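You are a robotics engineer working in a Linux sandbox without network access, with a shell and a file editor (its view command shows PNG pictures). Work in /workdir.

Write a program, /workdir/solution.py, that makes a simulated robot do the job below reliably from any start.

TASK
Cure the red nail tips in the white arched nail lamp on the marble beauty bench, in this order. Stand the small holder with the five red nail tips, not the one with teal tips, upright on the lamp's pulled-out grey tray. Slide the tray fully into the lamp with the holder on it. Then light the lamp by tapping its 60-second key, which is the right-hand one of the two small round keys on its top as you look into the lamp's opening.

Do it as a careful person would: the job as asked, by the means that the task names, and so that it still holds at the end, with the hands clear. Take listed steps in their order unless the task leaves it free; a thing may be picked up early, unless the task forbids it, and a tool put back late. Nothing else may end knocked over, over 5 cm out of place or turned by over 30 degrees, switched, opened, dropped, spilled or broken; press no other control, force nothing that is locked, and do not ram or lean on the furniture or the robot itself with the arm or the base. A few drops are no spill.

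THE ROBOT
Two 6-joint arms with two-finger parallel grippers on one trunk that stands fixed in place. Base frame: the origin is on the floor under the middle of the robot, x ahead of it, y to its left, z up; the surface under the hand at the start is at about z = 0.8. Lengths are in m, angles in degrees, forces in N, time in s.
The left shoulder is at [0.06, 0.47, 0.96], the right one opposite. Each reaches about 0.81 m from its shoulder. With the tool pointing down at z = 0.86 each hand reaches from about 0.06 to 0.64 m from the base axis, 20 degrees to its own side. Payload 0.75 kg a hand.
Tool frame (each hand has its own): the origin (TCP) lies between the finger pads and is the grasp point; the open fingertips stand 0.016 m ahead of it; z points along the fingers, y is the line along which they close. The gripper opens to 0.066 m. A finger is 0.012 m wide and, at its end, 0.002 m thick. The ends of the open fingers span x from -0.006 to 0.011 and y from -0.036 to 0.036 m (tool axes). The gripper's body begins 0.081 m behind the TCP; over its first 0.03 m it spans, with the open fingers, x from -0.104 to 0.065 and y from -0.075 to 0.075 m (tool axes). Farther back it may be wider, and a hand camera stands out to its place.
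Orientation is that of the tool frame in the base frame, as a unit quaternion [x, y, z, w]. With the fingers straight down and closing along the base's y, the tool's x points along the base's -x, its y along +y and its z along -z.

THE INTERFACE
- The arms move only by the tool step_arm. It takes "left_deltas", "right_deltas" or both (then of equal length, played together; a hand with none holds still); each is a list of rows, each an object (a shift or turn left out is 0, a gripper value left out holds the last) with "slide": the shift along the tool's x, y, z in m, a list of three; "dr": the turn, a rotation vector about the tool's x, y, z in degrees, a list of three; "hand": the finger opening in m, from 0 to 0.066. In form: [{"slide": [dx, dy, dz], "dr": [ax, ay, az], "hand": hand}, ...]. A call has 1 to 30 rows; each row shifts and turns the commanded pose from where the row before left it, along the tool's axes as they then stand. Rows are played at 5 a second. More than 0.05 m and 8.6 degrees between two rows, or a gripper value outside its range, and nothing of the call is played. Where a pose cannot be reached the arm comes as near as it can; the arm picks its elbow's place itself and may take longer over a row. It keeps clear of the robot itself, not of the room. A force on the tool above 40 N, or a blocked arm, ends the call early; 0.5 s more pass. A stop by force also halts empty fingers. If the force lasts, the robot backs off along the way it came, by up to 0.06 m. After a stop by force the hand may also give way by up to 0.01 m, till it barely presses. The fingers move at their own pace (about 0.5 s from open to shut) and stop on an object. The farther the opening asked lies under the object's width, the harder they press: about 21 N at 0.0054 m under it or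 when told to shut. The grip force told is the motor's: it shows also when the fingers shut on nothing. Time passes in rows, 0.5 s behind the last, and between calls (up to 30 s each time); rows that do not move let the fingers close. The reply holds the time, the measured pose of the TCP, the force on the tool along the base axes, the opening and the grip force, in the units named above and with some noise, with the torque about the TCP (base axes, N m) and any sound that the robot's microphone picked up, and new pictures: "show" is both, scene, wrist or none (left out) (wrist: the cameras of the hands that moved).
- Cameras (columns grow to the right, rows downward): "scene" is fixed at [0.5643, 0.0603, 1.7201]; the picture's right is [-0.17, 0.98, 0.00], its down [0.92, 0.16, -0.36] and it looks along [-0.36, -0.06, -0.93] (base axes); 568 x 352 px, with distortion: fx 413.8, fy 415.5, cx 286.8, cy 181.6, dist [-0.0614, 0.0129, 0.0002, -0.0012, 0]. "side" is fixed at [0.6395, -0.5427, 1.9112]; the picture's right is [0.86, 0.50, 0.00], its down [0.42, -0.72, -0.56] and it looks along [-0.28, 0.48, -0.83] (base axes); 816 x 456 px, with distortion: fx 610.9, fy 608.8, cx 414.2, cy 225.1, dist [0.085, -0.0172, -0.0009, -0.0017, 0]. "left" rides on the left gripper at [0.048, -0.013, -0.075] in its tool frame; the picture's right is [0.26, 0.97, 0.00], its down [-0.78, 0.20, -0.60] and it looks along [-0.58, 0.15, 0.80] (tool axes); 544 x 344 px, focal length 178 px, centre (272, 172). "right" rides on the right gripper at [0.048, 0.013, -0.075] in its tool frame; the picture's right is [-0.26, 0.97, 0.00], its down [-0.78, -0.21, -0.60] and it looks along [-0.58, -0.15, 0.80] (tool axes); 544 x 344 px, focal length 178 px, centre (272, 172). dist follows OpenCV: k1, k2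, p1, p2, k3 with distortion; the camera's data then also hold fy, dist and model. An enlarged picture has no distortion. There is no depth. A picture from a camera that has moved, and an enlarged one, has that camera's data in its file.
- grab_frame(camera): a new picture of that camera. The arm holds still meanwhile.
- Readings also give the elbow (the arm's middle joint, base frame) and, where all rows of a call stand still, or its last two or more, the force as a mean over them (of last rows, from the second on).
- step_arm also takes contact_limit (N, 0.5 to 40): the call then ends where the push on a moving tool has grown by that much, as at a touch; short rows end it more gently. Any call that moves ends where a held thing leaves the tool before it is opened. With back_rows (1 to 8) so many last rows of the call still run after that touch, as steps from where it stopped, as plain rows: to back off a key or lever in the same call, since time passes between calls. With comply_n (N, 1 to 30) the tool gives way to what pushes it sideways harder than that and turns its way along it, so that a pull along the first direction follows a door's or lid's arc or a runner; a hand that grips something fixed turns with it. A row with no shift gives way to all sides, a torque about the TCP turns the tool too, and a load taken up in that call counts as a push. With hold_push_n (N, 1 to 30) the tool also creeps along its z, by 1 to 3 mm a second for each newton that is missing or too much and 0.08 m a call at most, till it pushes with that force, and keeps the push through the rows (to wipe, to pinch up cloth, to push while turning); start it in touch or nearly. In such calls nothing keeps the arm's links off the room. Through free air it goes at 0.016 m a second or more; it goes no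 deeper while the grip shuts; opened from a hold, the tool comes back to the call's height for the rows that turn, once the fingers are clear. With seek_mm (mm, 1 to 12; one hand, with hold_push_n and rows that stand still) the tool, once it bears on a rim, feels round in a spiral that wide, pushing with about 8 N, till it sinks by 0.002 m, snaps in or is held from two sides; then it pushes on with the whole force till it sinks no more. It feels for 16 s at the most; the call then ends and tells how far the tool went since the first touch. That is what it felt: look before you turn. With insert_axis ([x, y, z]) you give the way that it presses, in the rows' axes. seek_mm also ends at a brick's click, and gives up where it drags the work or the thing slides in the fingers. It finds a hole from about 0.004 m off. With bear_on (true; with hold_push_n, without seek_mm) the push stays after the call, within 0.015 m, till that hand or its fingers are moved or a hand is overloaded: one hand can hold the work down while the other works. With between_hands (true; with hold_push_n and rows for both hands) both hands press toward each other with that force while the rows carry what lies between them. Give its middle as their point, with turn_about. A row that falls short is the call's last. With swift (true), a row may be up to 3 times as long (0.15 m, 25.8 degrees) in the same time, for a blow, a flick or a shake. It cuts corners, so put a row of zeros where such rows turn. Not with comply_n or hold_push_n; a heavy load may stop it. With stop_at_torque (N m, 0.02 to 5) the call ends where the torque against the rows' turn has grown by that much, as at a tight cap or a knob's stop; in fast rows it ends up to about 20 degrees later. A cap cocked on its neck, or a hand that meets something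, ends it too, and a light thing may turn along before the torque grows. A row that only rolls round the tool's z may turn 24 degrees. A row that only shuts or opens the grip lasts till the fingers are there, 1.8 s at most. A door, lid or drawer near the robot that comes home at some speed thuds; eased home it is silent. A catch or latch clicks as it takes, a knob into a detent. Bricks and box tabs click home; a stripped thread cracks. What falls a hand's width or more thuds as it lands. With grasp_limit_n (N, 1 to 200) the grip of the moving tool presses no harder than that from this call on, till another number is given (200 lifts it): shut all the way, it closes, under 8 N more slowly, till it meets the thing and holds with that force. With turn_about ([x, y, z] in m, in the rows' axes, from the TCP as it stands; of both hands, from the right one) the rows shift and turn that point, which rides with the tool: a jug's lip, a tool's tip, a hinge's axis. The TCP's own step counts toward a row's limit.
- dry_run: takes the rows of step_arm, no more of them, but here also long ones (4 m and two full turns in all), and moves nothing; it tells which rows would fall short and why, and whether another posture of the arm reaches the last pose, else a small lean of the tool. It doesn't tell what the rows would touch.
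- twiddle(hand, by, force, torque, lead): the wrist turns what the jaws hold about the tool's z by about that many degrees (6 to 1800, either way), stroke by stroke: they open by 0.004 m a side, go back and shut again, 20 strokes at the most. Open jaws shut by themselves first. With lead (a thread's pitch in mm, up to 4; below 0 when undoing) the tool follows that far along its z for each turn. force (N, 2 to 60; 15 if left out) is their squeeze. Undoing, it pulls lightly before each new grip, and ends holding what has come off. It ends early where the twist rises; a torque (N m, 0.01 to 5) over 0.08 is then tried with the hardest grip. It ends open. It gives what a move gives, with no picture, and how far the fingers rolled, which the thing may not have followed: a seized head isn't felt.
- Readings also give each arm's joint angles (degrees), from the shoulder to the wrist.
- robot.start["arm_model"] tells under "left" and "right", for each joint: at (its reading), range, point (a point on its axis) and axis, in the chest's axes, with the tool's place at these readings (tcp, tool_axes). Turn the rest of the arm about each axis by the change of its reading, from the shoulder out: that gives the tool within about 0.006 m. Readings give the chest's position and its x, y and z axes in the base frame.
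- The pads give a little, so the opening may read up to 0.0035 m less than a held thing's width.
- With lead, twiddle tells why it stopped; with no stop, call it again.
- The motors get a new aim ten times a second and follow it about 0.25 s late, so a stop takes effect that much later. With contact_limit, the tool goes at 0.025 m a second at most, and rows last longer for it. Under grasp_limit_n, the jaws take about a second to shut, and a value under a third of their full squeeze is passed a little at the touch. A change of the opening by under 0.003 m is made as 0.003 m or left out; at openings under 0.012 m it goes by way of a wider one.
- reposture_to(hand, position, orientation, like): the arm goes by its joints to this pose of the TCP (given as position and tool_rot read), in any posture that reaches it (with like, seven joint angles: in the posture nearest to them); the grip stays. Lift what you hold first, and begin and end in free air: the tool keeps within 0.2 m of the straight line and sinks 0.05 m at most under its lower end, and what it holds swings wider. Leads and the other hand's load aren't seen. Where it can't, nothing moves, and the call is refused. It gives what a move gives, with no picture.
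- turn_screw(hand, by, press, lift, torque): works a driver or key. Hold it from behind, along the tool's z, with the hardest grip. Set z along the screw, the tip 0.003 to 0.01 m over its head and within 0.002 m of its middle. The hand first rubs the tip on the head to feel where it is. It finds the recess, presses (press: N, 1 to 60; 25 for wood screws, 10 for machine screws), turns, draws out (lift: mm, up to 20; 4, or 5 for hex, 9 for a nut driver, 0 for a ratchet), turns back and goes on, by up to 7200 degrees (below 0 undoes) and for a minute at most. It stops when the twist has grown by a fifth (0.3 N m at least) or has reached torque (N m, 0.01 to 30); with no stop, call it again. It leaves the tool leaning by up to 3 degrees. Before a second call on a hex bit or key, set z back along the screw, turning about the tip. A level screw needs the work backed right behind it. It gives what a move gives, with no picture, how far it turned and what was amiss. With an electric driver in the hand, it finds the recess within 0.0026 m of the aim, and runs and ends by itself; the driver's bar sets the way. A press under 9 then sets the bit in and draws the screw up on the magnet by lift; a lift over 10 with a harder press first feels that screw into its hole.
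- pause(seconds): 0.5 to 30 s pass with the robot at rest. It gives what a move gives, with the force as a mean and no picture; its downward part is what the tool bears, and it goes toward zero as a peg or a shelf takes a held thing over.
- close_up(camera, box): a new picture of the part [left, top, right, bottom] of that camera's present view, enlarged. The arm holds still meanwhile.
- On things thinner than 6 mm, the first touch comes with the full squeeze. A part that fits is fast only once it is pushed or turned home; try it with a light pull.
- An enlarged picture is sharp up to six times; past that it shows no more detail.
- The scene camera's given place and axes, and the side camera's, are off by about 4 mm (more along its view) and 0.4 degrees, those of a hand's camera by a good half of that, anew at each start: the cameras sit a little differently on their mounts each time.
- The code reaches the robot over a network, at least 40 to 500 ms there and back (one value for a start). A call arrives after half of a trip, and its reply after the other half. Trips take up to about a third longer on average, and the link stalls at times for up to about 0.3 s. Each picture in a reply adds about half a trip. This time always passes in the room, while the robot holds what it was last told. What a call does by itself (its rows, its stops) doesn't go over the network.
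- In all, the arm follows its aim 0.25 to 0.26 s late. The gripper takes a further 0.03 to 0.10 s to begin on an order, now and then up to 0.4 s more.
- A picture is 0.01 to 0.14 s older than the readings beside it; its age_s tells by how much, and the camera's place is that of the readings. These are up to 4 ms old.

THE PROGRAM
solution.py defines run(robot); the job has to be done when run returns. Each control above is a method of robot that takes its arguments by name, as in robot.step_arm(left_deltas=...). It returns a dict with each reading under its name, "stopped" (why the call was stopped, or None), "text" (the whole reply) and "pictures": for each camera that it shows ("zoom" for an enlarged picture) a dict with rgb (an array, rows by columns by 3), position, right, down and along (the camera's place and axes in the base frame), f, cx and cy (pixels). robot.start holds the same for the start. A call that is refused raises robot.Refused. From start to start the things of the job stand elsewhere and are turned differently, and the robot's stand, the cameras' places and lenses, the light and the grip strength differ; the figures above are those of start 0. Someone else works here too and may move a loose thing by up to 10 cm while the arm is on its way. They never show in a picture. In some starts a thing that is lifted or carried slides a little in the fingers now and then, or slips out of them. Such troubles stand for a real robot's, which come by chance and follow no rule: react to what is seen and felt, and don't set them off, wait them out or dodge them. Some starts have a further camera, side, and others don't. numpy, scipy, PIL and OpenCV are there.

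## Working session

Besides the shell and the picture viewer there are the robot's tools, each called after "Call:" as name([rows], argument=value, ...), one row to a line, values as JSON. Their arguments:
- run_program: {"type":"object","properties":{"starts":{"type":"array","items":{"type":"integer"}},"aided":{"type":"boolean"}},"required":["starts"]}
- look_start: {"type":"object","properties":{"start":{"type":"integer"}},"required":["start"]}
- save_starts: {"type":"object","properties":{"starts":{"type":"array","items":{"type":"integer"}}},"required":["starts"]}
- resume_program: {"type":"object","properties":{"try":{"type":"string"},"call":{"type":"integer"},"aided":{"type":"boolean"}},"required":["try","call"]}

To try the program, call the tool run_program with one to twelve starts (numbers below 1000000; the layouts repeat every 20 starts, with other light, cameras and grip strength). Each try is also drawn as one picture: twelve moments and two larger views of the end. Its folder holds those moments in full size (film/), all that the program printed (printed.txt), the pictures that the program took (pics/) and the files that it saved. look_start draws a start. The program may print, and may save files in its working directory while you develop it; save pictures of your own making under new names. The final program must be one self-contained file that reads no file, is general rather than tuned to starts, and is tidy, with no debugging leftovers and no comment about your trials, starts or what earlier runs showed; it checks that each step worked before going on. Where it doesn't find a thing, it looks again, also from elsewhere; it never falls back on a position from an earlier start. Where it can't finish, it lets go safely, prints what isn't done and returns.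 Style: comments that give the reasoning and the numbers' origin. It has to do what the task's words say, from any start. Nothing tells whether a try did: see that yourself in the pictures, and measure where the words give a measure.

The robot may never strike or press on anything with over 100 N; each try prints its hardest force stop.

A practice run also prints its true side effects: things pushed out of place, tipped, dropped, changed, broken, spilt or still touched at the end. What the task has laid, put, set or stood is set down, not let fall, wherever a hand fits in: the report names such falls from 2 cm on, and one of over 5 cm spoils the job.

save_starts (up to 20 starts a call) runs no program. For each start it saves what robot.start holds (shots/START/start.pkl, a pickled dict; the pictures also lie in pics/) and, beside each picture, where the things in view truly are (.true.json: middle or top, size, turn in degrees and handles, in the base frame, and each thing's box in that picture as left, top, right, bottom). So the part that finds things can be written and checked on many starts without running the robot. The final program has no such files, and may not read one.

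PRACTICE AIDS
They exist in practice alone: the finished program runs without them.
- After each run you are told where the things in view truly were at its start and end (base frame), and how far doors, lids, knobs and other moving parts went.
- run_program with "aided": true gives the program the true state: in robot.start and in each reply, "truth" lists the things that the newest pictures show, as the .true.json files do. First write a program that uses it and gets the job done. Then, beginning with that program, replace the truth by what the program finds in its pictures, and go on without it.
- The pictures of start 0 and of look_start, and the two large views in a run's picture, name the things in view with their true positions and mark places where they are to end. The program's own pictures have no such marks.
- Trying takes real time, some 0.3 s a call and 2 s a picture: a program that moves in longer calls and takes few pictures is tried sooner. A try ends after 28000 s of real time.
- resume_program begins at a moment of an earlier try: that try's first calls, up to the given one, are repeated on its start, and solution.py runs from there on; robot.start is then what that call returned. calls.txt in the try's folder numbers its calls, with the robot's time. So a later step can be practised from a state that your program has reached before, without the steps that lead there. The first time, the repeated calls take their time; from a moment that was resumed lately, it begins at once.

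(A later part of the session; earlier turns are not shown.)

```bash
cd /workdir && cat dev/job.py
```

```text
# --------------------------------------------------------------------------- the job

# The fingertips take the holder's 9 mm high base from just above the bench.  It is carried
# with its underside 13 mm over the other holder's tips, and no higher, in case it slips.
GRIP_HEIGHT = 0.002
CARRY_HEIGHT = 0.040
# Where the holder is to stand: a little ahead of the middle of the tray (x = -0.105), which
# keeps the gripper's body off the lamp's face.
STAND_X = -0.117
# A thing's doubt along its own axes and about them, as seen from afar and from the hand.
ROUGH_DOUBT = [0.006, 0.006, 0.002, 2 * DEG, 2 * DEG, 6 * DEG]
CLOSE_DOUBT = [0.008, 0.008, 0.004, 1 * DEG, 3 * DEG, 5 * DEG]
# From these the lamp is seen with the wrist turned three ways, which tells its offsets
# apart: fingertips in the tray's axes, heading and tilt, for the left arm.
CALIBRATION_VIEWS = [((-0.23, 0.00, 0.15), -5, 8), ((-0.19, 0.05, 0.12), -40, 15),
                     ((-0.13, 0.07, 0.12), -85, 15)]

Transfer = namedtuple("Transfer", "cost arm grasp opening goal")


def crowding(room, enough):
    """The cost of having only so much room; none if it is enough, infinite at a touch."""
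    return np.inf if room <= 0 else 6 * max(0, 1 - room / enough) ** 2


def apart(first, second):
    return norm((first - second)[:3, 3])


class Job:
    def __init__(self, robot):
        self.robot = robot
        self.arms = [Arm(robot, "left"), Arm(robot, "right")]
        self.lamp = self.red = self.teal = None
        self.slide = 0.0  # how far the tray is in
        self.carrier = self.grasp = None  # the arm that has the holder, and how
        self.loaded = self.closed = self.lit = False

    @property
    def tray(self):
        return self.lamp @ pose((self.slide, 0, 0))

    # ---- finding things from afar

    def fixed_views(self):
        for name in ("scene", "side"):
            if name in self.robot.start["pictures"]:
                view = View(self.robot.grab_frame(camera=name)["pictures"][name])
                yield name, view, view.pose

    def all_views(self):
        """Views of the cleared bench: the fixed cameras' first, then the hands' from above."""
        for arm in self.arms:
            arm.park()
        yield from self.fixed_views()
        for arm in self.arms:
            arm.grip(WIDE)
            for y in (0.15, 0.0):
                arm.go(arm.within_reach(hand_pose((0.33, y * arm.side, BENCH + 0.2), 0, 0)))
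                yield arm.name, arm.look(), arm.camera
            arm.park()

    def close_up(self, name, view, camera, points):
        """An enlarged view of the part of a picture that holds the points."""
        at = view.project(apply(inv(camera), points))
        low = np.clip(at.min(axis=0) - 12, 0, view.size - 24)
        high = np.clip(at.max(axis=0) + 12, low + 24, view.size)
        reply = self.robot.close_up(camera=name, box=[int(edge) for edge in (*low, *high)])
        return View(reply["pictures"]["zoom"])

    def find(self, thing, name, view, camera):
        """Try the likely places in a view, each in an enlarged picture.  Gives a pose or None."""
        for guess in view.search(camera, thing):
            turns = [0]
            if thing != "lamp":
                # The tips are not quite in the middle, so it matters which way round they are.
                turns.append(np.pi)
                if self.lamp is not None and clearance(
                        [raised(guess, FLOOR / 2)[:3, 3]], [(self.tray, PLATE_BLOCK)]) < 0:
                    guess = raised(guess, FLOOR)
            extent = np.vstack([body for _, body in PARTS[thing]])
            zoom = self.close_up(name, view, camera, apply(guess, extent))
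            found, fit = max((zoom.fit_thing(camera, thing, guess @ pose(turn=(0, 0, turn)),
                                             ROUGH_DOUBT, 20) for turn in turns),
                             key=lambda result: result[1].matched)
            if trusted(fit):
                # From this far off, height and lean are better taken from what it stands on.
                return pose((*found[:2, 3], guess[2, 3]), (0, 0, heading_of(found)))
        return None

    def look_for(self, things, views):
        """The poses of those of the things that are found, going on to further views for more."""
        found = {}
        for view in views:
            for thing in things:
                if thing not in found and (place := self.find(thing, *view)) is not None:
                    found[thing] = place
            if len(found) == len(things):
                break
        return found

    def survey(self):
        """Find everything anew, since anything may have been moved."""
        # Once the tray is on its way in, the arch hides the red holder from above.
        needed = ["lamp", "red"] if self.slide < 0.02 else ["lamp"]
        found = self.look_for(needed + ["teal"], self.all_views())
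        for thing in needed:
            if thing not in found:
                raise Trouble("the lamp is not found" if thing == "lamp"
                              else "the holder with the red tips is not found")
        if "red" in needed:
            self.lamp, self.red = found["lamp"], found["red"]
            self.loaded = self.loaded and self.stands_on_tray(self.red)
        else:
            self.lamp, self.red = found["lamp"], found["lamp"] @ inv(self.lamp) @ self.red
        self.teal = found.get("teal")

    # ---- looking closely

    def calibrate(self, arm):
        if arm.calibrated:
            return
        arm.calibration, arm.doubt = np.zeros(18), CALIBRATION_DOUBT.copy()
        arm.grip(WIDE)
        looks = []
        for (x, y, z), heading, tilt in CALIBRATION_VIEWS:
            arm.go(arm.within_reach(
                self.lamp @ hand_pose((x, y * arm.side, z), heading * arm.side, tilt)))
            looks.append((arm.look(), arm.joints))
        arm.find_mount([view for view, _ in looks])
        good = 0
        for view, joints in looks:
            # 6 degrees and a centimetre are up to 45 pixels, till one view has been fitted.
            good += arm.learn(arm.without_fingers(view), joints, self.lamp, self.tray,
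                              roam=12 if good else 45)
        if good < 2:
            raise Trouble(f"the {arm.name} hand's camera does not recognise the lamp")
        arm.calibrated = True

    def sight_holder(self, arm, view, colour, guess, doubt=CLOSE_DOUBT, roam=25):
        """A holder's pose as the hand sees it, provided that it is about where it was."""
        found, fit = view.fit_thing(arm.camera, colour, guess, doubt, roam)
        if not trusted(fit) or apart(found, guess) > 0.015:
            raise Trouble(f"the {colour} holder is not where it was")
        return found

    def sight_lamp(self, arm, view, slide_doubt):
        """Take the lamp's pose and the tray's slide as the hand sees them."""
        def place(values):
            lamp = inv(arm.camera) @ self.lamp @ nudge(values)
            return lamp, lamp @ pose((self.slide + values[6], 0, 0))

        doubt = spread(0.004, 0.004, 0.002, 0.2 * DEG, 0.2 * DEG, 1.5 * DEG, slide_doubt)
        fit = view.fit([PARTS["lamp"], TRAY_FRONT], place, np.zeros(7), doubt, 10)
        if not trusted(fit):
            raise Trouble("the lamp is not where it was")
        on_tray = inv(self.tray) @ self.red
        self.lamp, self.slide = self.lamp @ nudge(fit.values), self.slide + fit.values[6]
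        self.red = self.tray @ on_tray

    def stands_on_tray(self, holder, margin=0.004):
        """Whether a holder is upright and its foot is on the tray's floor, a margin inside."""
        local = inv(self.tray) @ holder
        foot = apply(local, corners(HOLDER_BLOCK)[::2])[:, :2]
        low, high = np.array(PLATE_BLOCK)[:, :2]
        return bool(lean_of(local) < 4 * DEG and abs(local[2, 3] - FLOOR) < 0.005
                    and (foot > low + margin).all() and (foot < high - margin).all())

    def obstacles(self):
        things = [(self.lamp, LAMP_BLOCK)]
        things += [(self.tray, block) for block in (PLATE_BLOCK, LIP_BLOCK, KNOB_BLOCK)]
        return things + ([] if self.teal is None else [(self.teal, HOLDER_BLOCK)])

    # ---- step 1: the holder onto the tray

    def plan_transfer(self):
        """Choose the arm, the grasp (in the holder's axes) and the holder's place on the tray.

        The fingers close across the holder.  They may tilt along it, which the arm needs to
        reach the tray; it ends across the tray, where it has the most room."""
        obstacles, plans = self.obstacles(), []
        load = lattice(HOLDER_BLOCK, 0.012)
        for arm, flip, tilt in product(self.arms, (0, 180), (0, 10, 20, 28, 36)):
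            grasps = []
            for along, opening in product((0, -0.012, 0.012), (0.050, 0.044, 0.040)):
                height = GRIP_HEIGHT + HALF_TIP * np.sin(tilt * DEG)
                grasp = hand_pose((along, 0, height), flip, tilt)
                room = min(clearance(apply(self.red @ grasp, hand_points(opening)), obstacles),
                           (opening - HOLDER_WIDTH) / 2)
                grasps.append((crowding(room, 0.009) + 25 * abs(along), grasp, opening))
            cost, grasp, opening = min(grasps, key=lambda option: option[0])
            pick = self.red @ grasp
            cost += tilt / 30 + arm.strain(pick) + arm.strain(raised(pick, 0.05))
            if np.isinf(cost):
                continue
            moving = np.vstack([hand_points(0.046), apply(inv(grasp), load)])
            for skew in (0, 15):
                heading = (skew - 90) * arm.side - flip
                goal = self.tray @ pose((STAND_X, 0.004 * arm.side, FLOOR), (0, 0, heading * DEG))
                place = goal @ grasp
                above = raised(place, CARRY_HEIGHT - FLOOR)
                way = line(raised(pick, CARRY_HEIGHT), above, 0.03, 15 * DEG)
                room = min(clearance(apply(point, moving), obstacles) for point in way)
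                room = min(room, clearance(apply(place, GRIPPER_BODY), obstacles))
                total = cost + skew / 40 + 2 * arm.strain(above) + crowding(room, 0.014)
                plans.append(Transfer(total, arm, grasp, opening, goal))
        best = min(plans, key=lambda plan: plan.cost, default=None)
        if best is None or np.isinf(best.cost):
            raise Trouble("no arm can take the holder to the tray")
        return best

    def pick_up(self, plan):
        arm = plan.arm

        def short_by(distance):
            return self.red @ plan.grasp @ pose((0, 0, -distance))

        arm.grip(plan.opening)
        # Come in along the fingers: the holder stays in view, and they sweep no new room.
        far = short_by(0.085)
        arm.go(raised(far, max(0, arm.tool[2, 3] - far[2, 3])), far)
        for distance in (0.065, 0.042):
            arm.go(short_by(distance))
            self.red = self.sight_holder(arm, arm.look(), "red", self.red)
        arm.settle(short_by(0.034), across=0.002)
        arm.settle(short_by(0.012), across=0.002, step=0.005)
        self.red = self.sight_holder(arm, arm.look(), "red", self.red)
        if norm(arm.miss(short_by(0.012))) > 0.007:
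            raise Trouble("the holder has shifted")
        arm.go(short_by(0.003), step=0.004)
        arm.settle(short_by(0), across=0.0025, upward=0.0012, step=0.004)
        arm.grip(0.0)
        self.carrier, self.grasp = arm, inv(self.red) @ arm.tool
        self.check_hold()

    def check_hold(self):
        """See how the holder sits in the hand; it may slide there at any time."""
        arm = self.carrier
        # The pads give, so the opening may read 3.5 mm less than the width.
        if not HOLDER_WIDTH - 0.006 < arm.opening < HOLDER_WIDTH + 0.004:
            self.carrier = None
            raise Trouble("the holder is not between the fingers")
        doubt = [0.005, 0.001, 0.004, 1.5 * DEG, 8 * DEG, 1.5 * DEG]
        holder = self.sight_holder(arm, arm.look(), "red", arm.tool @ inv(self.grasp), doubt, 0)
        self.grasp = inv(holder) @ arm.tool

    def set_down(self, goal):
        """Carry the holder to a place, stand it there and draw the fingers back."""
        arm = self.carrier
        holder = arm.tool @ inv(self.grasp)
        arm.go(raised(arm.tool, BENCH + CARRY_HEIGHT - holder[2, 3]), step=0.01)
        for height, step in ((BENCH + CARRY_HEIGHT - goal[2, 3], 0.015), (0.014, 0.006),
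                             (0.004, 0.004)):
            self.check_hold()
            arm.go(raised(goal, height) @ self.grasp, step=step)
        self.check_hold()
        # Aimed 3 mm too deep, the soft arm puts it down with a few newtons.
        arm.go(raised(goal, -0.003) @ self.grasp, step=0.003)
        self.red, self.carrier = arm.tool @ inv(self.grasp), None
        arm.grip(0.048)
        arm.go(arm.tool @ pose((0, 0, -0.05)), step=0.01)

    def load_tray(self):
        plan = self.plan_transfer()
        self.calibrate(plan.arm)
        self.pick_up(plan)
        self.set_down(plan.goal)
        self.red = self.sight_holder(plan.arm, plan.arm.look(), "red", self.red)
        if not self.stands_on_tray(self.red):
            raise Trouble("the holder does not stand on the tray")
        self.loaded = True

    # ---- step 2: the tray into the lamp

    def push_pose(self, arm, y, slide, tilt):
        """Shut fingers against the lip's face; their leading corner is half way up it."""
        tip = (LIP_BLOCK[0][0] + slide - HALF_TIP * np.cos(tilt * DEG), y,
               0.0115 - HALF_TIP * np.sin(tilt * DEG))
        return self.lamp @ hand_pose(tip, -15 * arm.side, tilt)

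    def plan_push(self):
        """Choose the arm, the spot on the lip, and the tilts at the way's start and end."""
        others = [(self.lamp, LAMP_BLOCK)]
        others += [] if self.teal is None else [(self.teal, HOLDER_BLOCK)]
        hand, plans = hand_points(0), []
        for arm, y, first, last in product(self.arms, (-0.05, -0.036, -0.024, 0.024, 0.036, 0.05),
                                           (15, 28), (32, 42)):
            start = self.push_pose(arm, y, self.slide - 0.008, first)
            end = self.push_pose(arm, y, TRAVEL, last)
            cost = arm.strain(start) + 2 * arm.strain(end) + 6 * abs(y) + (last - first) / 100
            if np.isfinite(cost):
                room = min(clearance(apply(point, hand), others) for point in line(start, end))
                room = min(room, clearance(apply(start, hand), others + [(self.tray, KNOB_BLOCK)]))
                plans.append((cost + crowding(room, 0.012), arm, y, first, last))
        best = min(plans, key=lambda plan: plan[0], default=[np.inf])
        if np.isinf(best[0]):
            raise Trouble("no arm can push the tray")
        return best[1:]

    def sight_tray(self, arm):
        """Measure the tray's slide against the keys, with both between the open fingers."""
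        arm.go(arm.within_reach(self.tray @ hand_pose((-0.21, 0, 0.125), -8 * arm.side, 15)))
        arm.grip(WIDE)
        self.sight_lamp(arm, arm.look(), 0.004)

    def move_tray(self, slide):
        """Note that the tray has gone to a slide, and the holder with it."""
        self.red = self.lamp @ pose((slide - self.slide, 0, 0)) @ inv(self.lamp) @ self.red
        self.slide = slide

    def watch_push(self):
        """See by the fixed cameras, as far as the hand lets them, that only the tray goes."""
        found = self.look_for(["lamp", "red"] if self.slide < 0.02 else ["lamp"],
                              self.fixed_views())
        if "red" in found and not self.stands_on_tray(found["red"]):
            raise Trouble("the holder is no longer well on the tray")
        self.red = found.get("red", self.red)
        if "lamp" in found and apart(found["lamp"], self.lamp) > 0.01:
            raise Trouble("the lamp gives way")

    def close_tray(self):
        arm, y, first, last = self.plan_push()
        self.calibrate(arm)
        self.sight_tray(arm)
        arm.grip(0.0)
        begin = self.slide - 0.008
        start = self.push_pose(arm, y, begin, first)
        arm.go(raised(start, 0.07), raised(start, 0.04))
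        arm.settle(raised(start, 0.03), across=0.002)
        arm.go(raised(start, 0.004), step=0.005)
        arm.settle(start, across=0.003, upward=0.002, step=0.004)
        # The lamp is light and slides once the tray is home: ease it over the last 8 mm, and
        # go only as far beyond as the pictures may be off.
        reached, end, watched = begin, TRAVEL + 0.0015, -np.inf
        for _ in range(18):
            if reached > watched + 0.035 and reached < TRAVEL - 0.02:
                self.watch_push()
                watched = reached
            easing = reached > TRAVEL - 0.012
            slide = end if easing else min(reached + 0.018, TRAVEL - 0.008)
            goal = self.push_pose(arm, y, slide, np.interp(slide, (begin, TRAVEL), (first, last)))
            arm.go(goal, step=0.001 if easing else 0.004, pushing=True)
            reached = slide - arm.miss(goal) @ self.lamp[:3, 0]
            self.move_tray(np.clip(reached, self.slide, TRAVEL))
            if reached > end - 0.001:
                break
        arm.go(raised(arm.tool @ pose((0, 0, -0.03)), 0.03))
        self.sight_tray(arm)
        if self.slide < TRAVEL - 0.0015:
            raise Trouble("the tray is not fully in")
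        arm.go(arm.within_reach(self.tray @ hand_pose((-0.215, 0, 0.06), -8 * arm.side, 30)))
        holder = self.sight_holder(arm, arm.look(), "red", self.red)
        self.closed = True

    # ---- step 3: the key

    def key_pose(self, arm, tilt):
        """The shut fingers' lowest corner on the key's middle, pointing from the shoulder."""
        outward = KEY_60 - apply(inv(self.lamp), arm.pivots[0])
        tool = hand_pose(KEY_60, np.arctan2(outward[1], outward[0]) / DEG, tilt)
        return self.lamp @ tool @ pose((-HALF_TIP, 0, 0))

    def read_display(self, arm, tilt):
        arm.go(raised(self.key_pose(arm, tilt) @ pose((0, 0, -0.05)), 0.0))
        arm.grip(WIDE)
        view = arm.look()
        self.sight_lamp(arm, view, 0.001)
        self.close_up(arm.name, view, arm.camera, apply(self.lamp, corners(DISPLAY_BLOCK)))

    def light_lamp(self):
        arm, tilt = min(product(self.arms, (25, 32, 39, 46)), key=lambda option: option[1] / 40
                        + 2 * option[0].strain(raised(self.key_pose(*option), 0.03)))
        self.calibrate(arm)
        arm.grip(WIDE)
        arm.go(raised(self.key_pose(arm, tilt) @ pose((0, 0, -0.05)), 0.03))
        self.read_display(arm, tilt)
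        for depth in (0.005,):
            key = self.key_pose(arm, tilt)
            arm.grip(0.0)
            arm.settle(raised(key, 0.02), across=0.002)
            arm.settle(raised(key, 0.006), across=0.002, step=0.004)
            for d in (0.002, -0.002, -0.005, -0.008, -0.011):
                arm.go(raised(key, d), step=0.002, pushing=True)
                if "heard" in arm.reply["text"]:
                    break
            arm.go(raised(key, 0.02))
            self.read_display(arm, tilt)
        arm.park()
        for name, view, camera in self.fixed_views():
            self.close_up(name, view, view.pose, apply(self.lamp, corners(LAMP_BLOCK)))
        self.lit = True

    # ---- when a step fails

    def back_off(self):
        if self.carrier is not None:
            self.set_down(self.red)
        for arm in self.arms:
            if not arm.parked:
                arm.go(arm.tool @ pose((0, 0, -0.05)), step=0.01)


def run(robot):
    job = Job(robot)
    for _ in range(7):
        try:
            job.survey()
            if not job.loaded:
                job.load_tray()
            elif not job.closed:
                job.close_tray()
            else:
                job.light_lamp()
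                return
        except (Trouble, robot.Refused) as trouble:
            print("TROUBLE", trouble)
            job.back_off()
```

```bash
cd /workdir && cat dev/tail.py dev/build.sh dev/replay.py dev/tile.py; ls runs; ls dev
```

```text
# ---- development only: logging
import pickle, traceback, time
np.set_printoptions(precision=1, suppress=True, linewidth=200)
_LOG, _FITS, _N, _OUT = [], [], [0], []
import builtins, io
def print(*a, **k):
    b = io.StringIO(); builtins.print(*a, file=b, **k); text = b.getvalue(); _OUT.append(text)
    if not text.startswith((' ', 'SURVEY', 'LOAD', 'CLOSE', 'PLAN', 'PUSH', 'LIGHT')): builtins.print(text, end='')
_run, _fit, _move, _init = run, View.fit, Arm.move, Job.__init__
_J = []
def _jinit(self, robot):
    _init(self, robot); _J.append(self)
Job.__init__ = _jinit
def _dfit(self, groups, place, values, covariance, roam=0):
    f = _fit(self, groups, place, values, covariance, roam)
    d = f.values - values
    print(f"  fit#{len(_FITS)} c{_N[0]} {groups[0][0][0]} seen {f.seen:.2f} match {f.matched:.2f}", *( (d[:3]*1000, d[3:6]/DEG) if len(d) == 6 else (d[:3]*1000, d[3:6]/DEG, 'slide %.1f' % (_J[0].slide*1000 + d[6]*1000)) if len(d) == 7 else
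          (f.values[:6]/DEG, f.values[6:9]*1000, f.values[12:15]*1000)))
    im = self.picture['rgb'][:, :, ::-1].copy(); im[self.hidden] = im[self.hidden] // 2 + np.uint8([60, 0, 0])
    pl = np.array(place(f.values)); o_ = self.outline(groups, pl); pts, own = o_.points, o_.owners
    for p, o in zip(pts, own):
        u = self.project(apply(pl[o], p)).round().astype(int); im[u[1], u[0]] = (0, 255, 0)
    cv2.imwrite(f'fit{len(_FITS):03d}.jpg', im, [cv2.IMWRITE_JPEG_QUALITY, 92]); _FITS.append(1)
    return f
View.fit = _dfit
def _dmove(self, *goals, **k):
    ok = _move(self, *goals, **k)
    print(f"    mv c{_N[0]} {self.name[0]} t{self.reply['time']} to", apply(goals[-1], FINGERTIP)*1000, 'miss', self.miss(goals[-1])*1000, 'F', self.reply[self.name+'_ft_force'], 'el %.0f wr %.0f' % (self.joints[2]/DEG, self.joints[4]/DEG), 'gap', self.opening, '' if ok else self.reply['stopped'])
    return ok
Arm.move = _dmove
def _wrap(name):
    f = getattr(Job, name)
    def g(self, *a, **k):
        r = f(self, *a, **k)
        if name == 'plan_transfer': print('PLAN', round(r.cost, 2), r.arm.name, 'tilt %.0f' % (180 - lean_of(r.grasp)/DEG), r.grasp[:3, 3]*1000, r.opening, 'goal %.0f' % (heading_of(r.goal)/DEG))
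        elif name == 'plan_push': print('PUSHPLAN', r[0].name, r[1:])
        else: print(name.upper(), 't', self.arms[0].reply['time'], self.arms[1].reply['time'], *[f"{n} {getattr(self, n)[:3, 3]*1000} {heading_of(getattr(self, n))/DEG:.1f}" for n in ('lamp', 'red', 'teal') if getattr(self, n) is not None])
        return r
    setattr(Job, name, g)
for _n in ('plan_transfer', 'plan_push', 'survey', 'load_tray', 'close_tray', 'light_lamp'): _wrap(_n)
class _Proxy:
    def __init__(self, robot): self._r = robot; self.start = robot.start; self.Refused = robot.Refused
    def __getattr__(self, name):
        def call(**k):
            r = getattr(self._r, name)(**k); _N[0] += 1; _LOG.append((name, k, r))
            for l in r['text'].split('\n'):
                if any(w in l for w in ('sound', 'heard', 'click', 'thud', 'beep', 'microphone')): print('SOUND', _N[0], l)
            return r
        return call
def run(robot):
    _LOG.append(('start', {}, robot.start))
    try: _run(_Proxy(robot))
    except Exception: print(traceback.format_exc())
    pickle.dump(_LOG, open('log.pkl', 'wb'))
    open('debug.txt', 'w').write(''.join(_OUT))
cd /workdir; cat dev/base.py dev/job.py > dev/main.py; cat dev/main.py $1 dev/tail.py > solution.py; python3 -c "import solution"
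"""Replay a logged run through that run's own solution.py, collecting the hand-camera views."""
import pickle, sys, importlib.util, os, io, contextlib, tempfile
import numpy as np
class End(BaseException): pass
class Fake:
    class Refused(Exception): pass
    def __init__(s, log): s.log = log; s.i = 0; s.start = log[0][2]
    def __getattr__(s, name):
        def call(**k):
            s.i += 1
            if s.i >= len(s.log) or s.log[s.i][0] != name: raise End()
            return s.log[s.i][2]
        return call
def load(run, src=None):
    text = open(src or f'{run}/solution.py').read().split('# ---- development only')[0]
    m = type(sys)('m'); exec(compile(text, 'sol', 'exec'), m.__dict__); return m
def replay(run, src=None):
    m = load(run, src); log = pickle.load(open(f'{run}/log.pkl', 'rb')); fake = Fake(log)
    looks, jobs = [], []
    look, init = m.Arm.look, m.Job.__init__
    def l(self):
        v = look(self); looks.append(dict(call=fake.i, arm=self, view=v, joints=self.joints.copy(), opening=self.opening, cal=self.calibration.copy(), mount=self.mount.copy(), truth=log[fake.i][2].get('truth'))); return v
    def i(self, r): init(self, r); jobs.append(self)
    m.Arm.look, m.Job.__init__ = l, i
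    try:
        with contextlib.redirect_stdout(io.StringIO()): m.run(fake)
    except End: print('ended at call', fake.i)
    return m, jobs[0], looks, log
import sys,cv2,numpy as np
# tile.py out cols width files...
out,cols,w=sys.argv[1],int(sys.argv[2]),int(sys.argv[3])
ims=[]
for f in sys.argv[4:]:
    im=cv2.imread(f); h=int(round(im.shape[0]*w/im.shape[1])); im=cv2.resize(im,(w,h),interpolation=cv2.INTER_CUBIC if w>im.shape[1] else cv2.INTER_AREA)
    cv2.putText(im,f.split('/')[-1][:-4],(3,14),0,0.5,(0,255,255),1); ims.append(im)
H=max(i.shape[0] for i in ims)
ims=[np.pad(i,((0,H-i.shape[0]),(0,0),(0,0))) for i in ims]
while len(ims)%cols: ims.append(np.zeros_like(ims[0]))
cv2.imwrite(out,np.vstack([np.hstack(ims[i:i+cols]) for i in range(0,len(ims),cols)]))
002_start0
003_start0
003_start2
004_start2
004_start3
004_start6
005_start0
006_start0
007_start0
008_start0
009_start0
010_start0
a.png
b.png
base.py
build.sh
bundle.py
fit.py
fits.pkl
job.py
kin.py
m0.png
m1.png
main.py
main_v1.py
mont.py
o.txt
probe5.py
replay.py
summ.py
t1.py
t10.py
t11.py
t12.py
t13.py
t14.py
t15.py
t2.py
t3.py
t4.py
t5.py
t6.py
t7.py
t8.py
t9.py
tail.py
tile.py
vis.py
```

```bash
cd /workdir && sed -n 318,400p dev/base.py
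```

```text
        fall = np.maximum(-np.diff(amount), 0) ** 2 + 1e-12
        for _ in range(2):
            weights = fall * np.exp(-0.5 * ((between - offsets[:, None]) / 2) ** 2)
            offsets = weights @ between / weights.sum(axis=1)
        found = ends.any(axis=1) & self.in_view(at + offsets[:, None] * outline.normals)
        return np.where(found, offsets, np.nan)

    def best_shift(self, groups, places, roam):
        """The shift of the whole picture, up to roam pixels, at which the parts cover most."""
        score = 0
        for colour in {colour for parts in groups for colour, _ in parts} - {"black"}:
            drawn = self.paint(apply(place, body) for parts, place in zip(groups, places)
                               for kind, body in parts if kind == colour)
            around = cv2.dilate(drawn, np.ones((9, 9))) - drawn
            found = np.where(self.hidden, 0, np.where(self.masks[colour], 1, -0.3))
            score = score + cv2.matchTemplate(np.pad(found, roam).astype(np.float32),
                                              np.float32(drawn - 0.4 * around), cv2.TM_CCORR)
        return np.array(np.unravel_index(score.argmax(), score.shape)[::-1]) - roam

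    def fit(self, groups, place, values, covariance, roam=0):
        """Adjust values so that the parts' outlines fall on the picture's edges.

        groups are lists of parts, place(values) gives each group's pose in the camera's
        axes, and values and covariance are what is believed beforehand."""
        root, count = np.linalg.cholesky(covariance), len(values)
        colours = np.array(sorted({colour for parts in groups for colour, _ in parts}))
        # The unknowns are in standard deviations.  The last ones let each colour's patches be
        # some 0.7 pixels fatter or thinner than the parts, as blur makes them.
        unknowns = np.zeros(count + len(colours))
        unit = np.eye(len(unknowns))

        def places(unknowns):
            return np.array(place(values + root @ unknowns[:count]))

        def seen_points(unknowns):
            mine = places(unknowns)[outline.owners]
            return np.einsum("nij,nj->ni", mine[:, :3, :3], outline.points) + mine[:, :3, 3]

        def pixels(unknowns):
            fatter = 0.7 * (outline.colours[:, None] == colours) @ unknowns[count:]
            return self.project(seen_points(unknowns)) + fatter[:, None] * outline.normals

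        # Misses beyond a width, in standard deviations, count ever less.
        for width in [None] * (roam > 0) + [6, 3, 1.5, 1, 1]:
            outline = self.outline(groups, places(unknowns))
            if len(outline.points) < 20:
                return Fit(values, covariance, 0, 0)
            if width is None:
                aim = pixels(unknowns) + self.best_shift(groups, places(unknowns), roam)
                unknowns = least_squares(lambda trial: np.r_[
                    (pixels(trial) - aim).ravel() / np.sqrt(len(aim)), trial], unknowns).x
                continue
            at = pixels(unknowns)
            # An edge is good to 0.7 pixels, and the shapes are good to 0.3 mm.
            noise = np.hypot(0.7, 0.0003 * self.picture["f"] / seen_points(unknowns)[:, 2])
            slopes = np.transpose([((pixels(unknowns + 0.001 * step) - at) * outline.normals)
                                   .sum(axis=1) / (0.001 * noise) for step in unit])
            for _ in range(3):
                misses = np.nan_to_num(self.edges(outline, pixels(unknowns)) / noise, nan=1e3)
                # Neighbouring points share their errors: four of them count as one.
                weights = 0.25 / (1 + (misses / width) ** 2) * (misses < 1e3)
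                knowledge = unit + slopes.T * weights @ slopes
                unknowns = unknowns + np.linalg.solve(
                    knowledge, slopes.T @ (weights * misses) - unknowns)
        return Fit(values + root @ unknowns[:count], root @ inv(knowledge)[:count, :count] @ root.T,
                   outline.seen, np.mean(np.abs(misses) < 1.6))

    def fit_thing(self, camera, thing, guess, doubt, roam=0):
        """The pose of a thing near a guess, and the fit; doubt is per axis of the thing."""
        def place(values):
            return [inv(camera) @ guess @ nudge(values)]

        fit = self.fit([PARTS[thing]], place, np.zeros(6), spread(doubt), roam)
        return guess @ nudge(fit.values), fit


# --------------------------------------------------------------------------- moving

JOINTS = [0, 1, 3, 4, 5, 6]  # of the seven that are read, the third does not move
SHOULDER, ELBOW, FOREARM, WRIST = 1, 2, 3, 4

# By how much a joint's order must lead it while it turns forward (first row) or backward:
# friction and sag, measured in free moves.  The shoulder's is for a reach of 0.4 m.
```

```bash
cd /workdir && cat runs/010_start0/debug.txt | cut -c1-220; ls runs/010_start0 runs/010_start0/pics | head -120
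```

```text
  fit#0 c4 pink seen 1.00 match 1.00 [-1.5 -0.3 -1.9] [ 0.4  0.7 -0.2]
  fit#1 c5 red seen 1.00 match 0.65 [-0.5  1.   0.1] [ 0.1 -0.3 -3.2]
  fit#2 c5 red seen 1.00 match 1.00 [ 0.7 -4.3  1.3] [-1.6  0.1 -3.2]
  fit#3 c6 teal seen 1.00 match 0.60 [ 0.3  0.9 -0. ] [ 0.5  0.  -0.2]
  fit#4 c6 teal seen 1.00 match 1.00 [-0.6 -4.8  1.1] [-3.   0.3 -0.3]
SURVEY t 1.8 3.6 lamp [518.5  -8.3 800. ] -0.2 red [271.6  62.3 800. ] -45.2 teal [315.2 -67.4 800. ] -90.3
PLAN 1.83 right tilt 28 [ 4.2 -0.  20.2] 0.05 goal -105
    mv c8 r t13.3 to [288.5  -7.6 950. ] miss [-0.4  0.3 -0.8] F [-8.3, -21.7, -6.7] el 64 wr 82 gap 0.0661 
    mv c10 r t15.6 to [328.3 -57.7 920. ] miss [ 0.  -1.2 -0.3] F [10.3, 18.5, 0.3] el 88 wr 58 gap 0.0661 
    mv c12 r t18.5 to [388.3 -77.9 920. ] miss [-0.9  1.2 -0.4] F [-14.3, -13.7, -3.4] el 81 wr 63 gap 0.0661 
  fit#5 c13 pink seen 0.99 match 0.87 [ 0.3  0.  -0.   1.4 -2.2  1.4] [-12.8   0.3  -3.9] [0. 0. 0.]
  fit#6 c13 pink seen 0.99 match 0.95 [ 0.2  0.  -0.2  1.9 -2.4  1.1] [-12.1  -2.   -3.4] [-0.1  0.1 -0.1]
  fit#7 c13 pink seen 0.50 match 0.97 [ 0.1 -0.2 -0.2  2.2 -2.   0.9] [-11.   -0.3  -3.2] [ 0.   0.1 -0.1]
    mv c15 r t24.1 to [299.7  34.  879.4] miss [-1.4  1.3 -0.5] F [4.0, 4.2, 5.7] el 59 wr 77 gap 0.0501 
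    mv c16 r t25.2 to [293.1  40.7 861.7] miss [-0.4 -0.3  0.2] F [4.5, 4.6, 5.4] el 59 wr 75 gap 0.0501 
  fit#8 c17 red seen 1.00 match 1.00 [-0.6 -1.9  1.1] [ 0.1 -0.8  0. ]
    mv c18 r t26.4 to [283.2  47.7 842.8] miss [-1.9 -0.7  0.4] F [4.5, 4.5, 5.5] el 60 wr 73 gap 0.0501 
  fit#9 c19 red seen 1.00 match 1.00 [0.5 0.1 0.2] [ 0.3 -0.  -0. ]
    mv c20 r t27.4 to [280.9  50.  835.9] miss [-2.3 -0.7 -0.7] F [4.1, 4.1, 5.2] el 60 wr 71 gap 0.0501 
    mv c21 r t28.2 to [280.9  50.  835.9] miss [1.1 0.4 1.2] F [16.1, 21.2, -4.1] el 62 wr 71 gap 0.0501 
    mv c22 r t29.8 to [273.9  57.2 816.3] miss [-0.1 -2.1  0.1] F [-5.7, -11.5, 3.9] el 61 wr 69 gap 0.0501 
    mv c23 r t30.6 to [273.9  57.2 816.3] miss [-0.9 -1.6  0.1] F [15.2, 23.1, -4.8] el 61 wr 68 gap 0.0501 
  fit#10 c24 red seen 1.00 match 0.95 [-0.5 -0.2 -0.7] [ 0.2  0.5 -0. ]
    mv c25 r t32.1 to [270.6  60.4 807.6] miss [-2.3  0.8 -1.2] F [4.4, 4.1, 5.8] el 61 wr 67 gap 0.0501 
    mv c26 r t33.0 to [269.7  61.4 805. ] miss [ 0.7 -0.9  0. ] F [3.6, 5.4, 5.4] el 62 wr 67 gap 0.0501 
  fit#11 c28 red seen 0.91 match 0.83 [-0.3 -0.3 -0.2] [-0.2  0.6 -0.3]
    mv c29 r t36.1 to [267.   62.1 843.8] miss [-0.8  1.2 -0.1] F [0.4, 0.9, -7.6] el 61 wr 71 gap 0.0311 
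  fit#12 c30 red seen 0.91 match 0.75 [-0.4  0.2 -0.2] [ 0.1  0.1 -0.1]
    mv c31 r t39.3 to [401.7 -11.  844.1] miss [0.5 0.3 1.9] F [11.2, 14.0, -4.8] el 79 wr 44 gap 0.0311 
  fit#13 c32 red seen 0.91 match 0.85 [-0.3  0.  -0.5] [-0.2 -0.2  0. ]
    mv c33 r t40.7 to [401.6 -11.2 827.5] miss [-1.4  0.1 -0.4] F [2.0, 4.4, 6.2] el 81 wr 40 gap 0.0311 
  fit#14 c34 red seen 0.90 match 0.86 [ 0.2 -0.   0. ] [-0.2 -0.2 -0.1]
    mv c35 r t42.2 to [401.7 -11.  817.5] miss [-1.7  1.2 -0.7] F [2.0, 4.6, 6.1] el 81 wr 39 gap 0.0311 
  fit#15 c36 red seen 0.92 match 0.88 [-0.1  0.1 -2.4] [ 0.7 -0.6  0.1]
    mv c37 r t43.4 to [401.7 -11.2 812.9] miss [-1.5  0.1 -2.4] F [-4.4, -4.0, 8.4] el 82 wr 39 gap 0.0311 
    mv c39 r t46.5 to [397.1 -34.3 856.4] miss [ 0.8 -1.1 -0.7] F [12.7, 14.2, -5.8] el 86 wr 42 gap 0.0479 
  fit#16 c40 red seen 1.00 match 0.95 [ 0.8 -0.7  0.6] [ 0.  -0.3  0.2]
LOAD_TRAY t 1.8 46.5 lamp [518.5  -8.3 800. ] -0.2 red [402.1 -12.7 809. ] -104.9 teal [315.2 -67.4 800. ] -90.3
    mv c41 r t48.7 to [395.3 -33.  974.2] miss [-2.3  2.4 -2.4] F [-1.8, -2.3, -9.5] el 75 wr 60 gap 0.0479 
  fit#17 c44 pink seen 1.00 match 1.00 [-1.7 -0.3 -1.9] [ 0.4  0.8 -0.2]
  fit#18 c45 red seen 1.00 match 1.00 [-1.1  0.2  0.8] [-1.2  0.3  2.8]
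  fit#19 c45 red seen 1.00 match 0.63 [ 1.  -3.4 -0.1] [0.4 0.  2.8]
  fit#20 c46 teal seen 1.00 match 0.59 [ 0.3  0.9 -0. ] [ 0.5  0.  -0.2]
  fit#21 c46 teal seen 1.00 match 1.00 [-0.6 -4.8  1.1] [-3.1  0.3 -0.3]
SURVEY t 1.8 50.5 lamp [518.3  -8.3 800. ] -0.2 red [404.5 -13.  809. ] -105.2 teal [315.2 -67.4 800. ] -90.3
PUSHPLAN left (0.024, 28, 32)
    mv c48 l t59.9 to [288.3  -7.7 950. ] miss [ 0.4 -0.2 -1.2] F [-7.6, 20.1, -5.7] el 59 wr 84 gap 0.0661 
    mv c50 l t62.3 to [328.4  42.2 920. ] miss [ 0.2 -0.4 -0.9] F [8.6, -17.5, -0.5] el 85 wr 59 gap 0.0661 
    mv c52 l t65.0 to [388.5  62.  920. ] miss [ 0.1  0.3 -1.9] F [-12.9, 13.2, -3.0] el 77 wr 65 gap 0.0661 
  fit#22 c53 pink seen 1.00 match 0.86 [ 0.3  0.1  0.   1.7 -1.4  1.1] [-12.    0.7  -3.6] [0. 0. 0.]
  fit#23 c53 pink seen 0.98 match 0.86 [ 0.2  0.1 -0.2  2.4 -2.2  0.4] [-11.4   6.7  -3.4] [-0.1 -0.  -0.1]
  fit#24 c53 pink seen 0.50 match 0.93 [ 0.1 -0.  -0.1  2.6 -2.   0.3] [-10.5   4.9  -2.2] [-0.  -0.1 -0.1]
    mv c54 l t69.5 to [308.3  -7.7 925. ] miss [-0.9  0.3 -0.4] F [-8.8, 20.7, -4.1] el 61 wr 78 gap 0.0661 
  fit#25 c56 pink seen 1.00 match 0.94 [ 1.5 -0.6  0.2] [ 0.  0. -0.] slide -1.4
    mv c58 l t74.4 to [335.3  15.7 849.5] miss [-0.1 -0.9  0.4] F [0.5, -2.5, 5.4] el 85 wr 50 gap 0.0 
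    mv c59 l t75.2 to [335.3  15.7 839.5] miss [ 1.   0.5 -0.4] F [0.0, -4.1, 5.2] el 86 wr 49 gap 0.0 
    mv c60 l t77.0 to [335.3  15.7 813.5] miss [-1.  -0.6  0.5] F [0.4, -4.1, 5.1] el 87 wr 45 gap 0.0 
    mv c61 l t77.8 to [335.3  15.7 809.5] miss [ 0.4 -0.9  1.5] F [-0.8, 2.4, 5.3] el 87 wr 45 gap 0.0 
  fit#26 c63 pink seen 1.00 match 1.00 [-1.7 -0.2 -1.8] [ 0.5  0.8 -0.2]
  fit#27 c64 red seen 1.00 match 1.00 [-1.1  0.2  0.8] [-1.2  0.3  2.8]
  fit#28 c64 red seen 1.00 match 0.63 [ 1.  -3.4 -0.2] [0.4 0.  2.8]
    mv c65 l t81.9 to [353.4  15.6 809.4] miss [ 2.8  2.8 -0.9] F [-10.8, 13.9, 3.9] el 85 wr 45 gap 0.0 
    mv c66 l t83.5 to [368.6  15.5 809.4] miss [ 0.4  0.3 -0.3] F [-9.5, 10.2, 4.7] el 83 wr 45 gap 0.0 
    mv c67 l t85.1 to [386.2  15.5 809.3] miss [-0.3  0.5  0.7] F [-11.9, 14.6, 3.0] el 81 wr 44 gap 0.0 
  fit#29 c69 pink seen 1.00 match 1.00 [-1.6 -0.4 -2. ] [ 0.4  0.8 -0.2]
    mv c70 l t88.0 to [404.6  15.4 809.3] miss [ 0.7 -1.4  0.2] F [-12.5, 13.4, 3.7] el 79 wr 44 gap 0.0 
    mv c71 l t89.6 to [421.9  15.3 809.2] miss [-0.2  0.1  0.2] F [-12.8, 17.2, 3.0] el 75 wr 45 gap 0.0 
  fit#30 c73 pink seen 1.00 match 1.00 [-1.7 -0.3 -2. ] [ 0.4  0.8 -0.2]
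    mv c74 l t92.4 to [440.2  15.3 809.2] miss [ 0.3 -0.1 -0.3] F [-13.7, 14.2, 3.3] el 72 wr 45 gap 0.0 
    mv c75 l t93.6 to [452.   15.2 809.1] miss [-0.   0.7 -0. ] F [-15.3, 16.2, 2.9] el 70 wr 45 gap 0.0 
    mv c76 l t96.2 to [461.5  15.2 809.1] miss [2.  0.6 0.3] F [-14.7, 17.1, 2.5] el 68 wr 45 gap 0.0 
    mv c77 l t97.4 to [461.5  15.2 809.1] miss [-3.8 -1.4  0.1] F [-9.2, 8.8, 3.8] el 68 wr 45 gap 0.0 
    mv c78 l t98.6 to [449.9  20.8 864.4] miss [-1.3  1.  -2.1] F [12.6, -16.9, -4.8] el 70 wr 50 gap 0.0 
    mv c79 l t100.0 to [406.7  15.2 925.3] miss [-0.8 -0.9  1.1] F [-14.6, 23.1, -4.7] el 47 wr 81 gap 0.0 
  fit#31 c81 pink seen 0.98 match 0.82 [5.4 0.  0.7] [ 0.   0.1 -1.5] slide 115.7
    mv c82 l t103.4 to [426.1  -6.1 861. ] miss [ 1.4 -2.7  3.3] F [2.9, -4.3, 4.8] el 62 wr 59 gap 0.0655 
  fit#32 c83 red seen 1.00 match 0.96 [ 1.8 -2.  -1.5] [0.4 0.  1.2]
CLOSE_TRAY t 103.4 50.5 lamp [525.3  -9.  800.9] -1.7 red [527.  -13.5 809.6] -106.7 teal [315.2 -67.4 800. ] -90.3
    mv c84 l t105.6 to [424.6  -3.5 974.2] miss [4.3 1.  1.1] F [-12.5, 22.8, -6.0] el 47 wr 76 gap 0.0655 
  fit#33 c87 pink seen 1.00 match 1.00 [-1.8  0.4 -1.9] [ 0.5  1.1 -1.6]
  fit#34 c88 teal seen 1.00 match 0.61 [ 0.3  0.9 -0. ] [ 0.4 -0.  -0.2]
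  fit#35 c88 teal seen 1.00 match 1.00 [-0.6 -4.9  1.1] [-3.3  0.3 -0.3]
SURVEY t 107.7 50.5 lamp [526.2  -7.6 800. ] -1.6 red [527.9 -12.1 808.7] -106.6 teal [315.1 -67.4 800. ] -90.3
    mv c90 r t116.4 to [505.7 -44.6 975. ] miss [0.5 0.9 1.8] F [-16.0, -13.0, -2.4] el 70 wr 44 gap 0.0661 
    mv c91 r t117.4 to [505.7 -44.6 945. ] miss [0.4 1.7 5. ] F [3.4, 3.8, 6.8] el 74 wr 39 gap 0.0661 
  fit#36 c93 pink seen 0.55 match 0.91 [-0.3  2.7  0.8] [-0.   0.1  0.2] slide 115.4
    mv c96 r t121.7 to [528.4 -20.1 926.9] miss [0.9 1.2 0.3] F [-18.2, -18.9, -3.1] el 63 wr 42 gap 0.0 
    mv c97 r t123.1 to [528.4 -20.1 912.9] miss [ 0.2 -0.1  3.3] F [6.1, 3.4, 6.2] el 63 wr 40 gap 0.0 
    mv c98 r t123.9 to [528.4 -20.1 912.9] miss [ 1.6 -1.   2.6] F [10.7, 10.5, -4.4] el 64 wr 40 gap 0.0 
    mv c99 r t124.9 to [528.4 -20.1 908.9] miss [-0.5  0.6 -3. ] F [20.4, 18.5, -1.0] el 64 wr 40 gap 0.0 
SOUND 100 heard: click
    mv c100 r t126.4 to [528.4 -20.1 904.9] miss [-0.  -2.   0.1] F [-2.4, -1.6, 4.6] el 65 wr 38 gap 0.0 
    mv c101 r t127.7 to [528.4 -20.1 926.9] miss [-1.9 -0.2 -3.1] F [-1.9, -1.5, -8.1] el 61 wr 43 gap 0.0 
    mv c102 r t128.7 to [505.8 -41.9 945.8] miss [-1.9  1.  -3.5] F [18.5, 16.3, 1.1] el 72 wr 41 gap 0.0 
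  fit#37 c104 pink seen 0.52 match 0.92 [-0.  -0.1 -0.2] [ 0.   0.  -0.2] slide 115.4
LIGHT_LAMP t 107.7 132.7 lamp [525.9  -4.9 800.6] -1.6 red [527.4  -9.4 809.3] -106.6 teal [315.1 -67.4 800. ] -90.3
runs/010_start0:
calls.txt
debug.txt
film
film.png
fit000.jpg
fit001.jpg
fit002.jpg
fit003.jpg
fit004.jpg
fit005.jpg
fit006.jpg
fit007.jpg
fit008.jpg
fit009.jpg
fit010.jpg
fit011.jpg
fit012.jpg
fit013.jpg
fit014.jpg
fit015.jpg
fit016.jpg
fit017.jpg
fit018.jpg
fit019.jpg
fit020.jpg
fit021.jpg
fit022.jpg
fit023.jpg
fit024.jpg
fit025.jpg
fit026.jpg
fit027.jpg
fit028.jpg
fit029.jpg
fit030.jpg
fit031.jpg
fit032.jpg
fit033.jpg
fit034.jpg
fit035.jpg
fit036.jpg
fit037.jpg
log.pkl
pics
printed.txt
solution.py

runs/010_start0/pics:
000_left.json
000_left.png
000_right.json
000_right.png
000_scene.json
000_scene.png
000_side.json
000_side.png
003_scene.json
003_scene.png
004_zoom.json
004_zoom.png
005_zoom.json
005_zoom.png
006_zoom.json
006_zoom.png
010_right.json
010_right.png
013_right.json
013_right.png
015_right.json
015_right.png
020_right.json
020_right.png
023_right.json
023_right.png
028_right.json
028_right.png
033_right.json
033_right.png
035_right.json
035_right.png
038_right.json
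038_right.png
040_right.json
040_right.png
042_right.json
042_right.png
047_right.json
047_right.png
051_scene.json
051_scene.png
052_zoom.json
052_zoom.png
053_zoom.json
053_zoom.png
054_zoom.json
054_zoom.png
058_left.json
058_left.png
060_left.json
060_left.png
063_left.json
063_left.png
067_left.json
067_left.png
074_scene.json
074_scene.png
075_zoom.json
075_zoom.png
076_zoom.json
076_zoom.png
081_scene.json
081_scene.png
082_zoom.json
082_zoom.png
085_scene.json
085_scene.png
086_zoom.json
086_zoom.png
096_left.json
```

View /workdir/runs/010_start0/film.png

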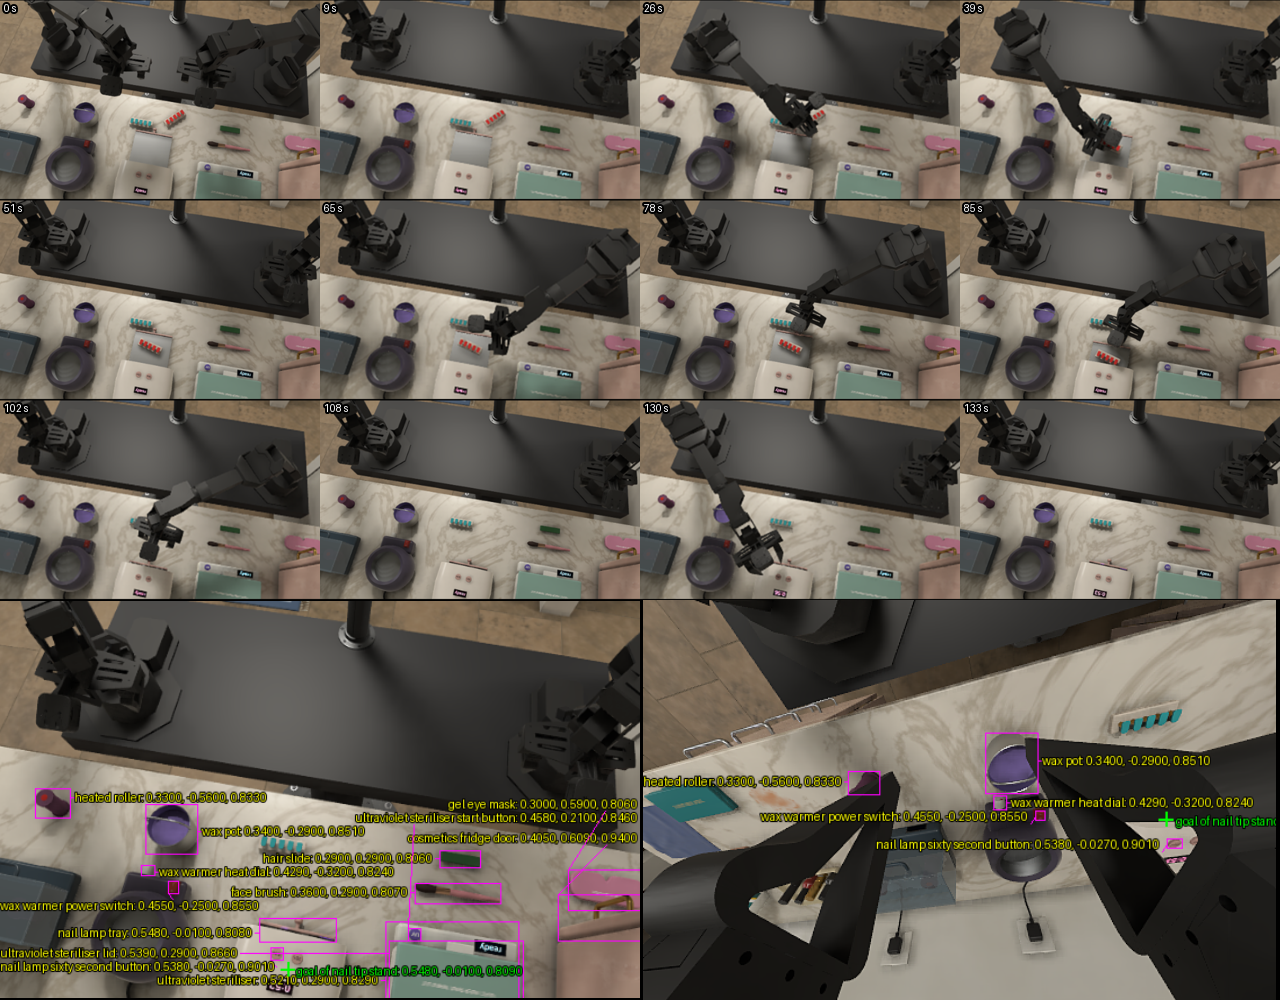

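```bash
cd /workdir && ls runs/010_start0/pics/*.png | tail -22 | xargs -n1 basename | tr '\n' ' '; python3 dev/tile.py dev/a.png 3 520 runs/010_start0/pics/{004_zoom,053_zoom,096_left,099_left}.png $(ls runs/010_start0/pics/*_zoom.png | tail -2); cat shots/0/pics/*scene*.true.json | head -c 2500
```

```text
063_left.png 067_left.png 074_scene.png 075_zoom.png 076_zoom.png 081_scene.png 082_zoom.png 085_scene.png 086_zoom.png 096_left.png 098_left.png 102_scene.png 103_zoom.png 104_zoom.png 110_right.png 111_zoom.png 123_right.png 124_zoom.png 126_scene.png 127_zoom.png 128_side.png 129_zoom.png {"time_s": 0.0, "things": [{"name": "nail tip stand", "centre": [0.281, 0.061, 0.812], "size": [0.096, 0.032, 0.024], "yaw": -45.0, "tilt": 0, "foot_top_z": [0.8, 0.824], "box": [289, 192, 330, 225]}, {"name": "nail lamp tray inside", "top": [0.425, -0.01, 0.809], "size": [0.14, 0.1], "yaw": -90.0}, {"name": "nail lamp tray", "centre": [0.424, -0.01, 0.808], "handles": [[0.343, -0.01, 0.814]], "moves": "slides", "axis": [-1.0, 0.0, 0.0], "now": 0.115, "shut_open": [0.0, 0.115], "box": [229, 225, 306, 297]}, {"name": "nail lamp sixty second button", "centre": [0.53, -0.028, 0.901], "handles": [[0.53, -0.028, 0.904]], "moves": "slides", "axis": [0.0, 0.0, -1.0], "now": -0.0, "shut_open": [0.0, 0.003], "box": [241, 303, 251, 314]}, {"name": "nail tip stand", "centre": [0.326, -0.07, 0.812], "size": [0.096, 0.032, 0.024], "yaw": -90.0, "tilt": 0, "foot_top_z": [0.8, 0.824], "box": [229, 207, 272, 228]}, {"name": "wax pot", "centre": [0.34, -0.29, 0.851], "size": [0.092, 0.086, 0.101], "yaw": -90.0, "tilt": 0, "foot_top_z": [0.8, 0.901], "box": [129, 180, 175, 224]}, {"name": "ultraviolet steriliser start button", "centre": [0.458, 0.21, 0.846], "handles": [[0.458, 0.21, 0.85]], "moves":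 "slides", "axis": [0.0, 0.0, -1.0], "now": -0.0, "shut_open": [0.0, 0.003], "box": [362, 290, 373, 301]}, {"name": "wax warmer power switch", "centre": [0.455, -0.25, 0.855], "handles": [[0.448, -0.25, 0.859]], "moves": "turns", "axis": [0.0, -1.0, 0.0], "pivot": [0.455, -0.25, 0.854], "now": -7.0, "shut_open": [-7.0, 7.0], "box": [149, 248, 158, 259]}, {"name": "nail lamp thirty second button", "centre": [0.53, 0.008, 0.901], "handles": [[0.53, 0.008, 0.904]], "moves": "slides", "axis": [0.0, 0.0, -1.0], "now": -0.0, "shut_open": [0.0, 0.003], "box": [259, 306, 270, 317]}, {"name": "hair slide", "centre": [0.29, 0.29, 0.806], "size": [0.082, 0.022, 0.012], "yaw": -90.0, "tilt": 0, "foot_top_z": [0.8, 0.812], "box": [390, 221, 426, 236]}, {"name": "face brush", "centre": [0.36, 0.29, 0.807], "size": [0.17, 0.014, 0.014], "yaw": -90.0, "tilt": 0, "foot_top_z": [0.8, 0.814], "box": [368, 250, 444, 268]}, {"name": "wax warmer heat dial", "centre": [0.429, -0.32, 0.824], "handles": [[0.427, -0.32, 0.824]], "moves": "turns", "axis": [1.0, 0.0, 0.0], "pivot": [0.438, -0.32, 0.824], "now": 0.0, "shut_open": [0.0, 90.0], "box": [125, 234, 137, 243]}, {"name": "nail lamp", "centre": [0.567, -0.01, 0.851], "size": [0.208, 0.154, 0.103], "yaw": -90.0, "tilt": 0, "foot_top_z": [0.8, 0.903][ WARN:0@0.043] global loadsave.cpp:275 findDecoder imread_('runs/010_start0/pics/099_left.png'): can't open/read file: check file path/integrity
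Traceback (most recent call last):
  File "/workdir/dev/tile.py", line 6, in <module>
    im=cv2.imread(f); h=int(round(im.shape[0]*w/im.shape[1])); im=cv2.resize(im,(w,h),interpolation=cv2.INTER_CUBIC if w>im.shape[1] else cv2.INTER_AREA)
                                  ^^^^^^^^
AttributeError: 'NoneType' object has no attribute 'shape'
```

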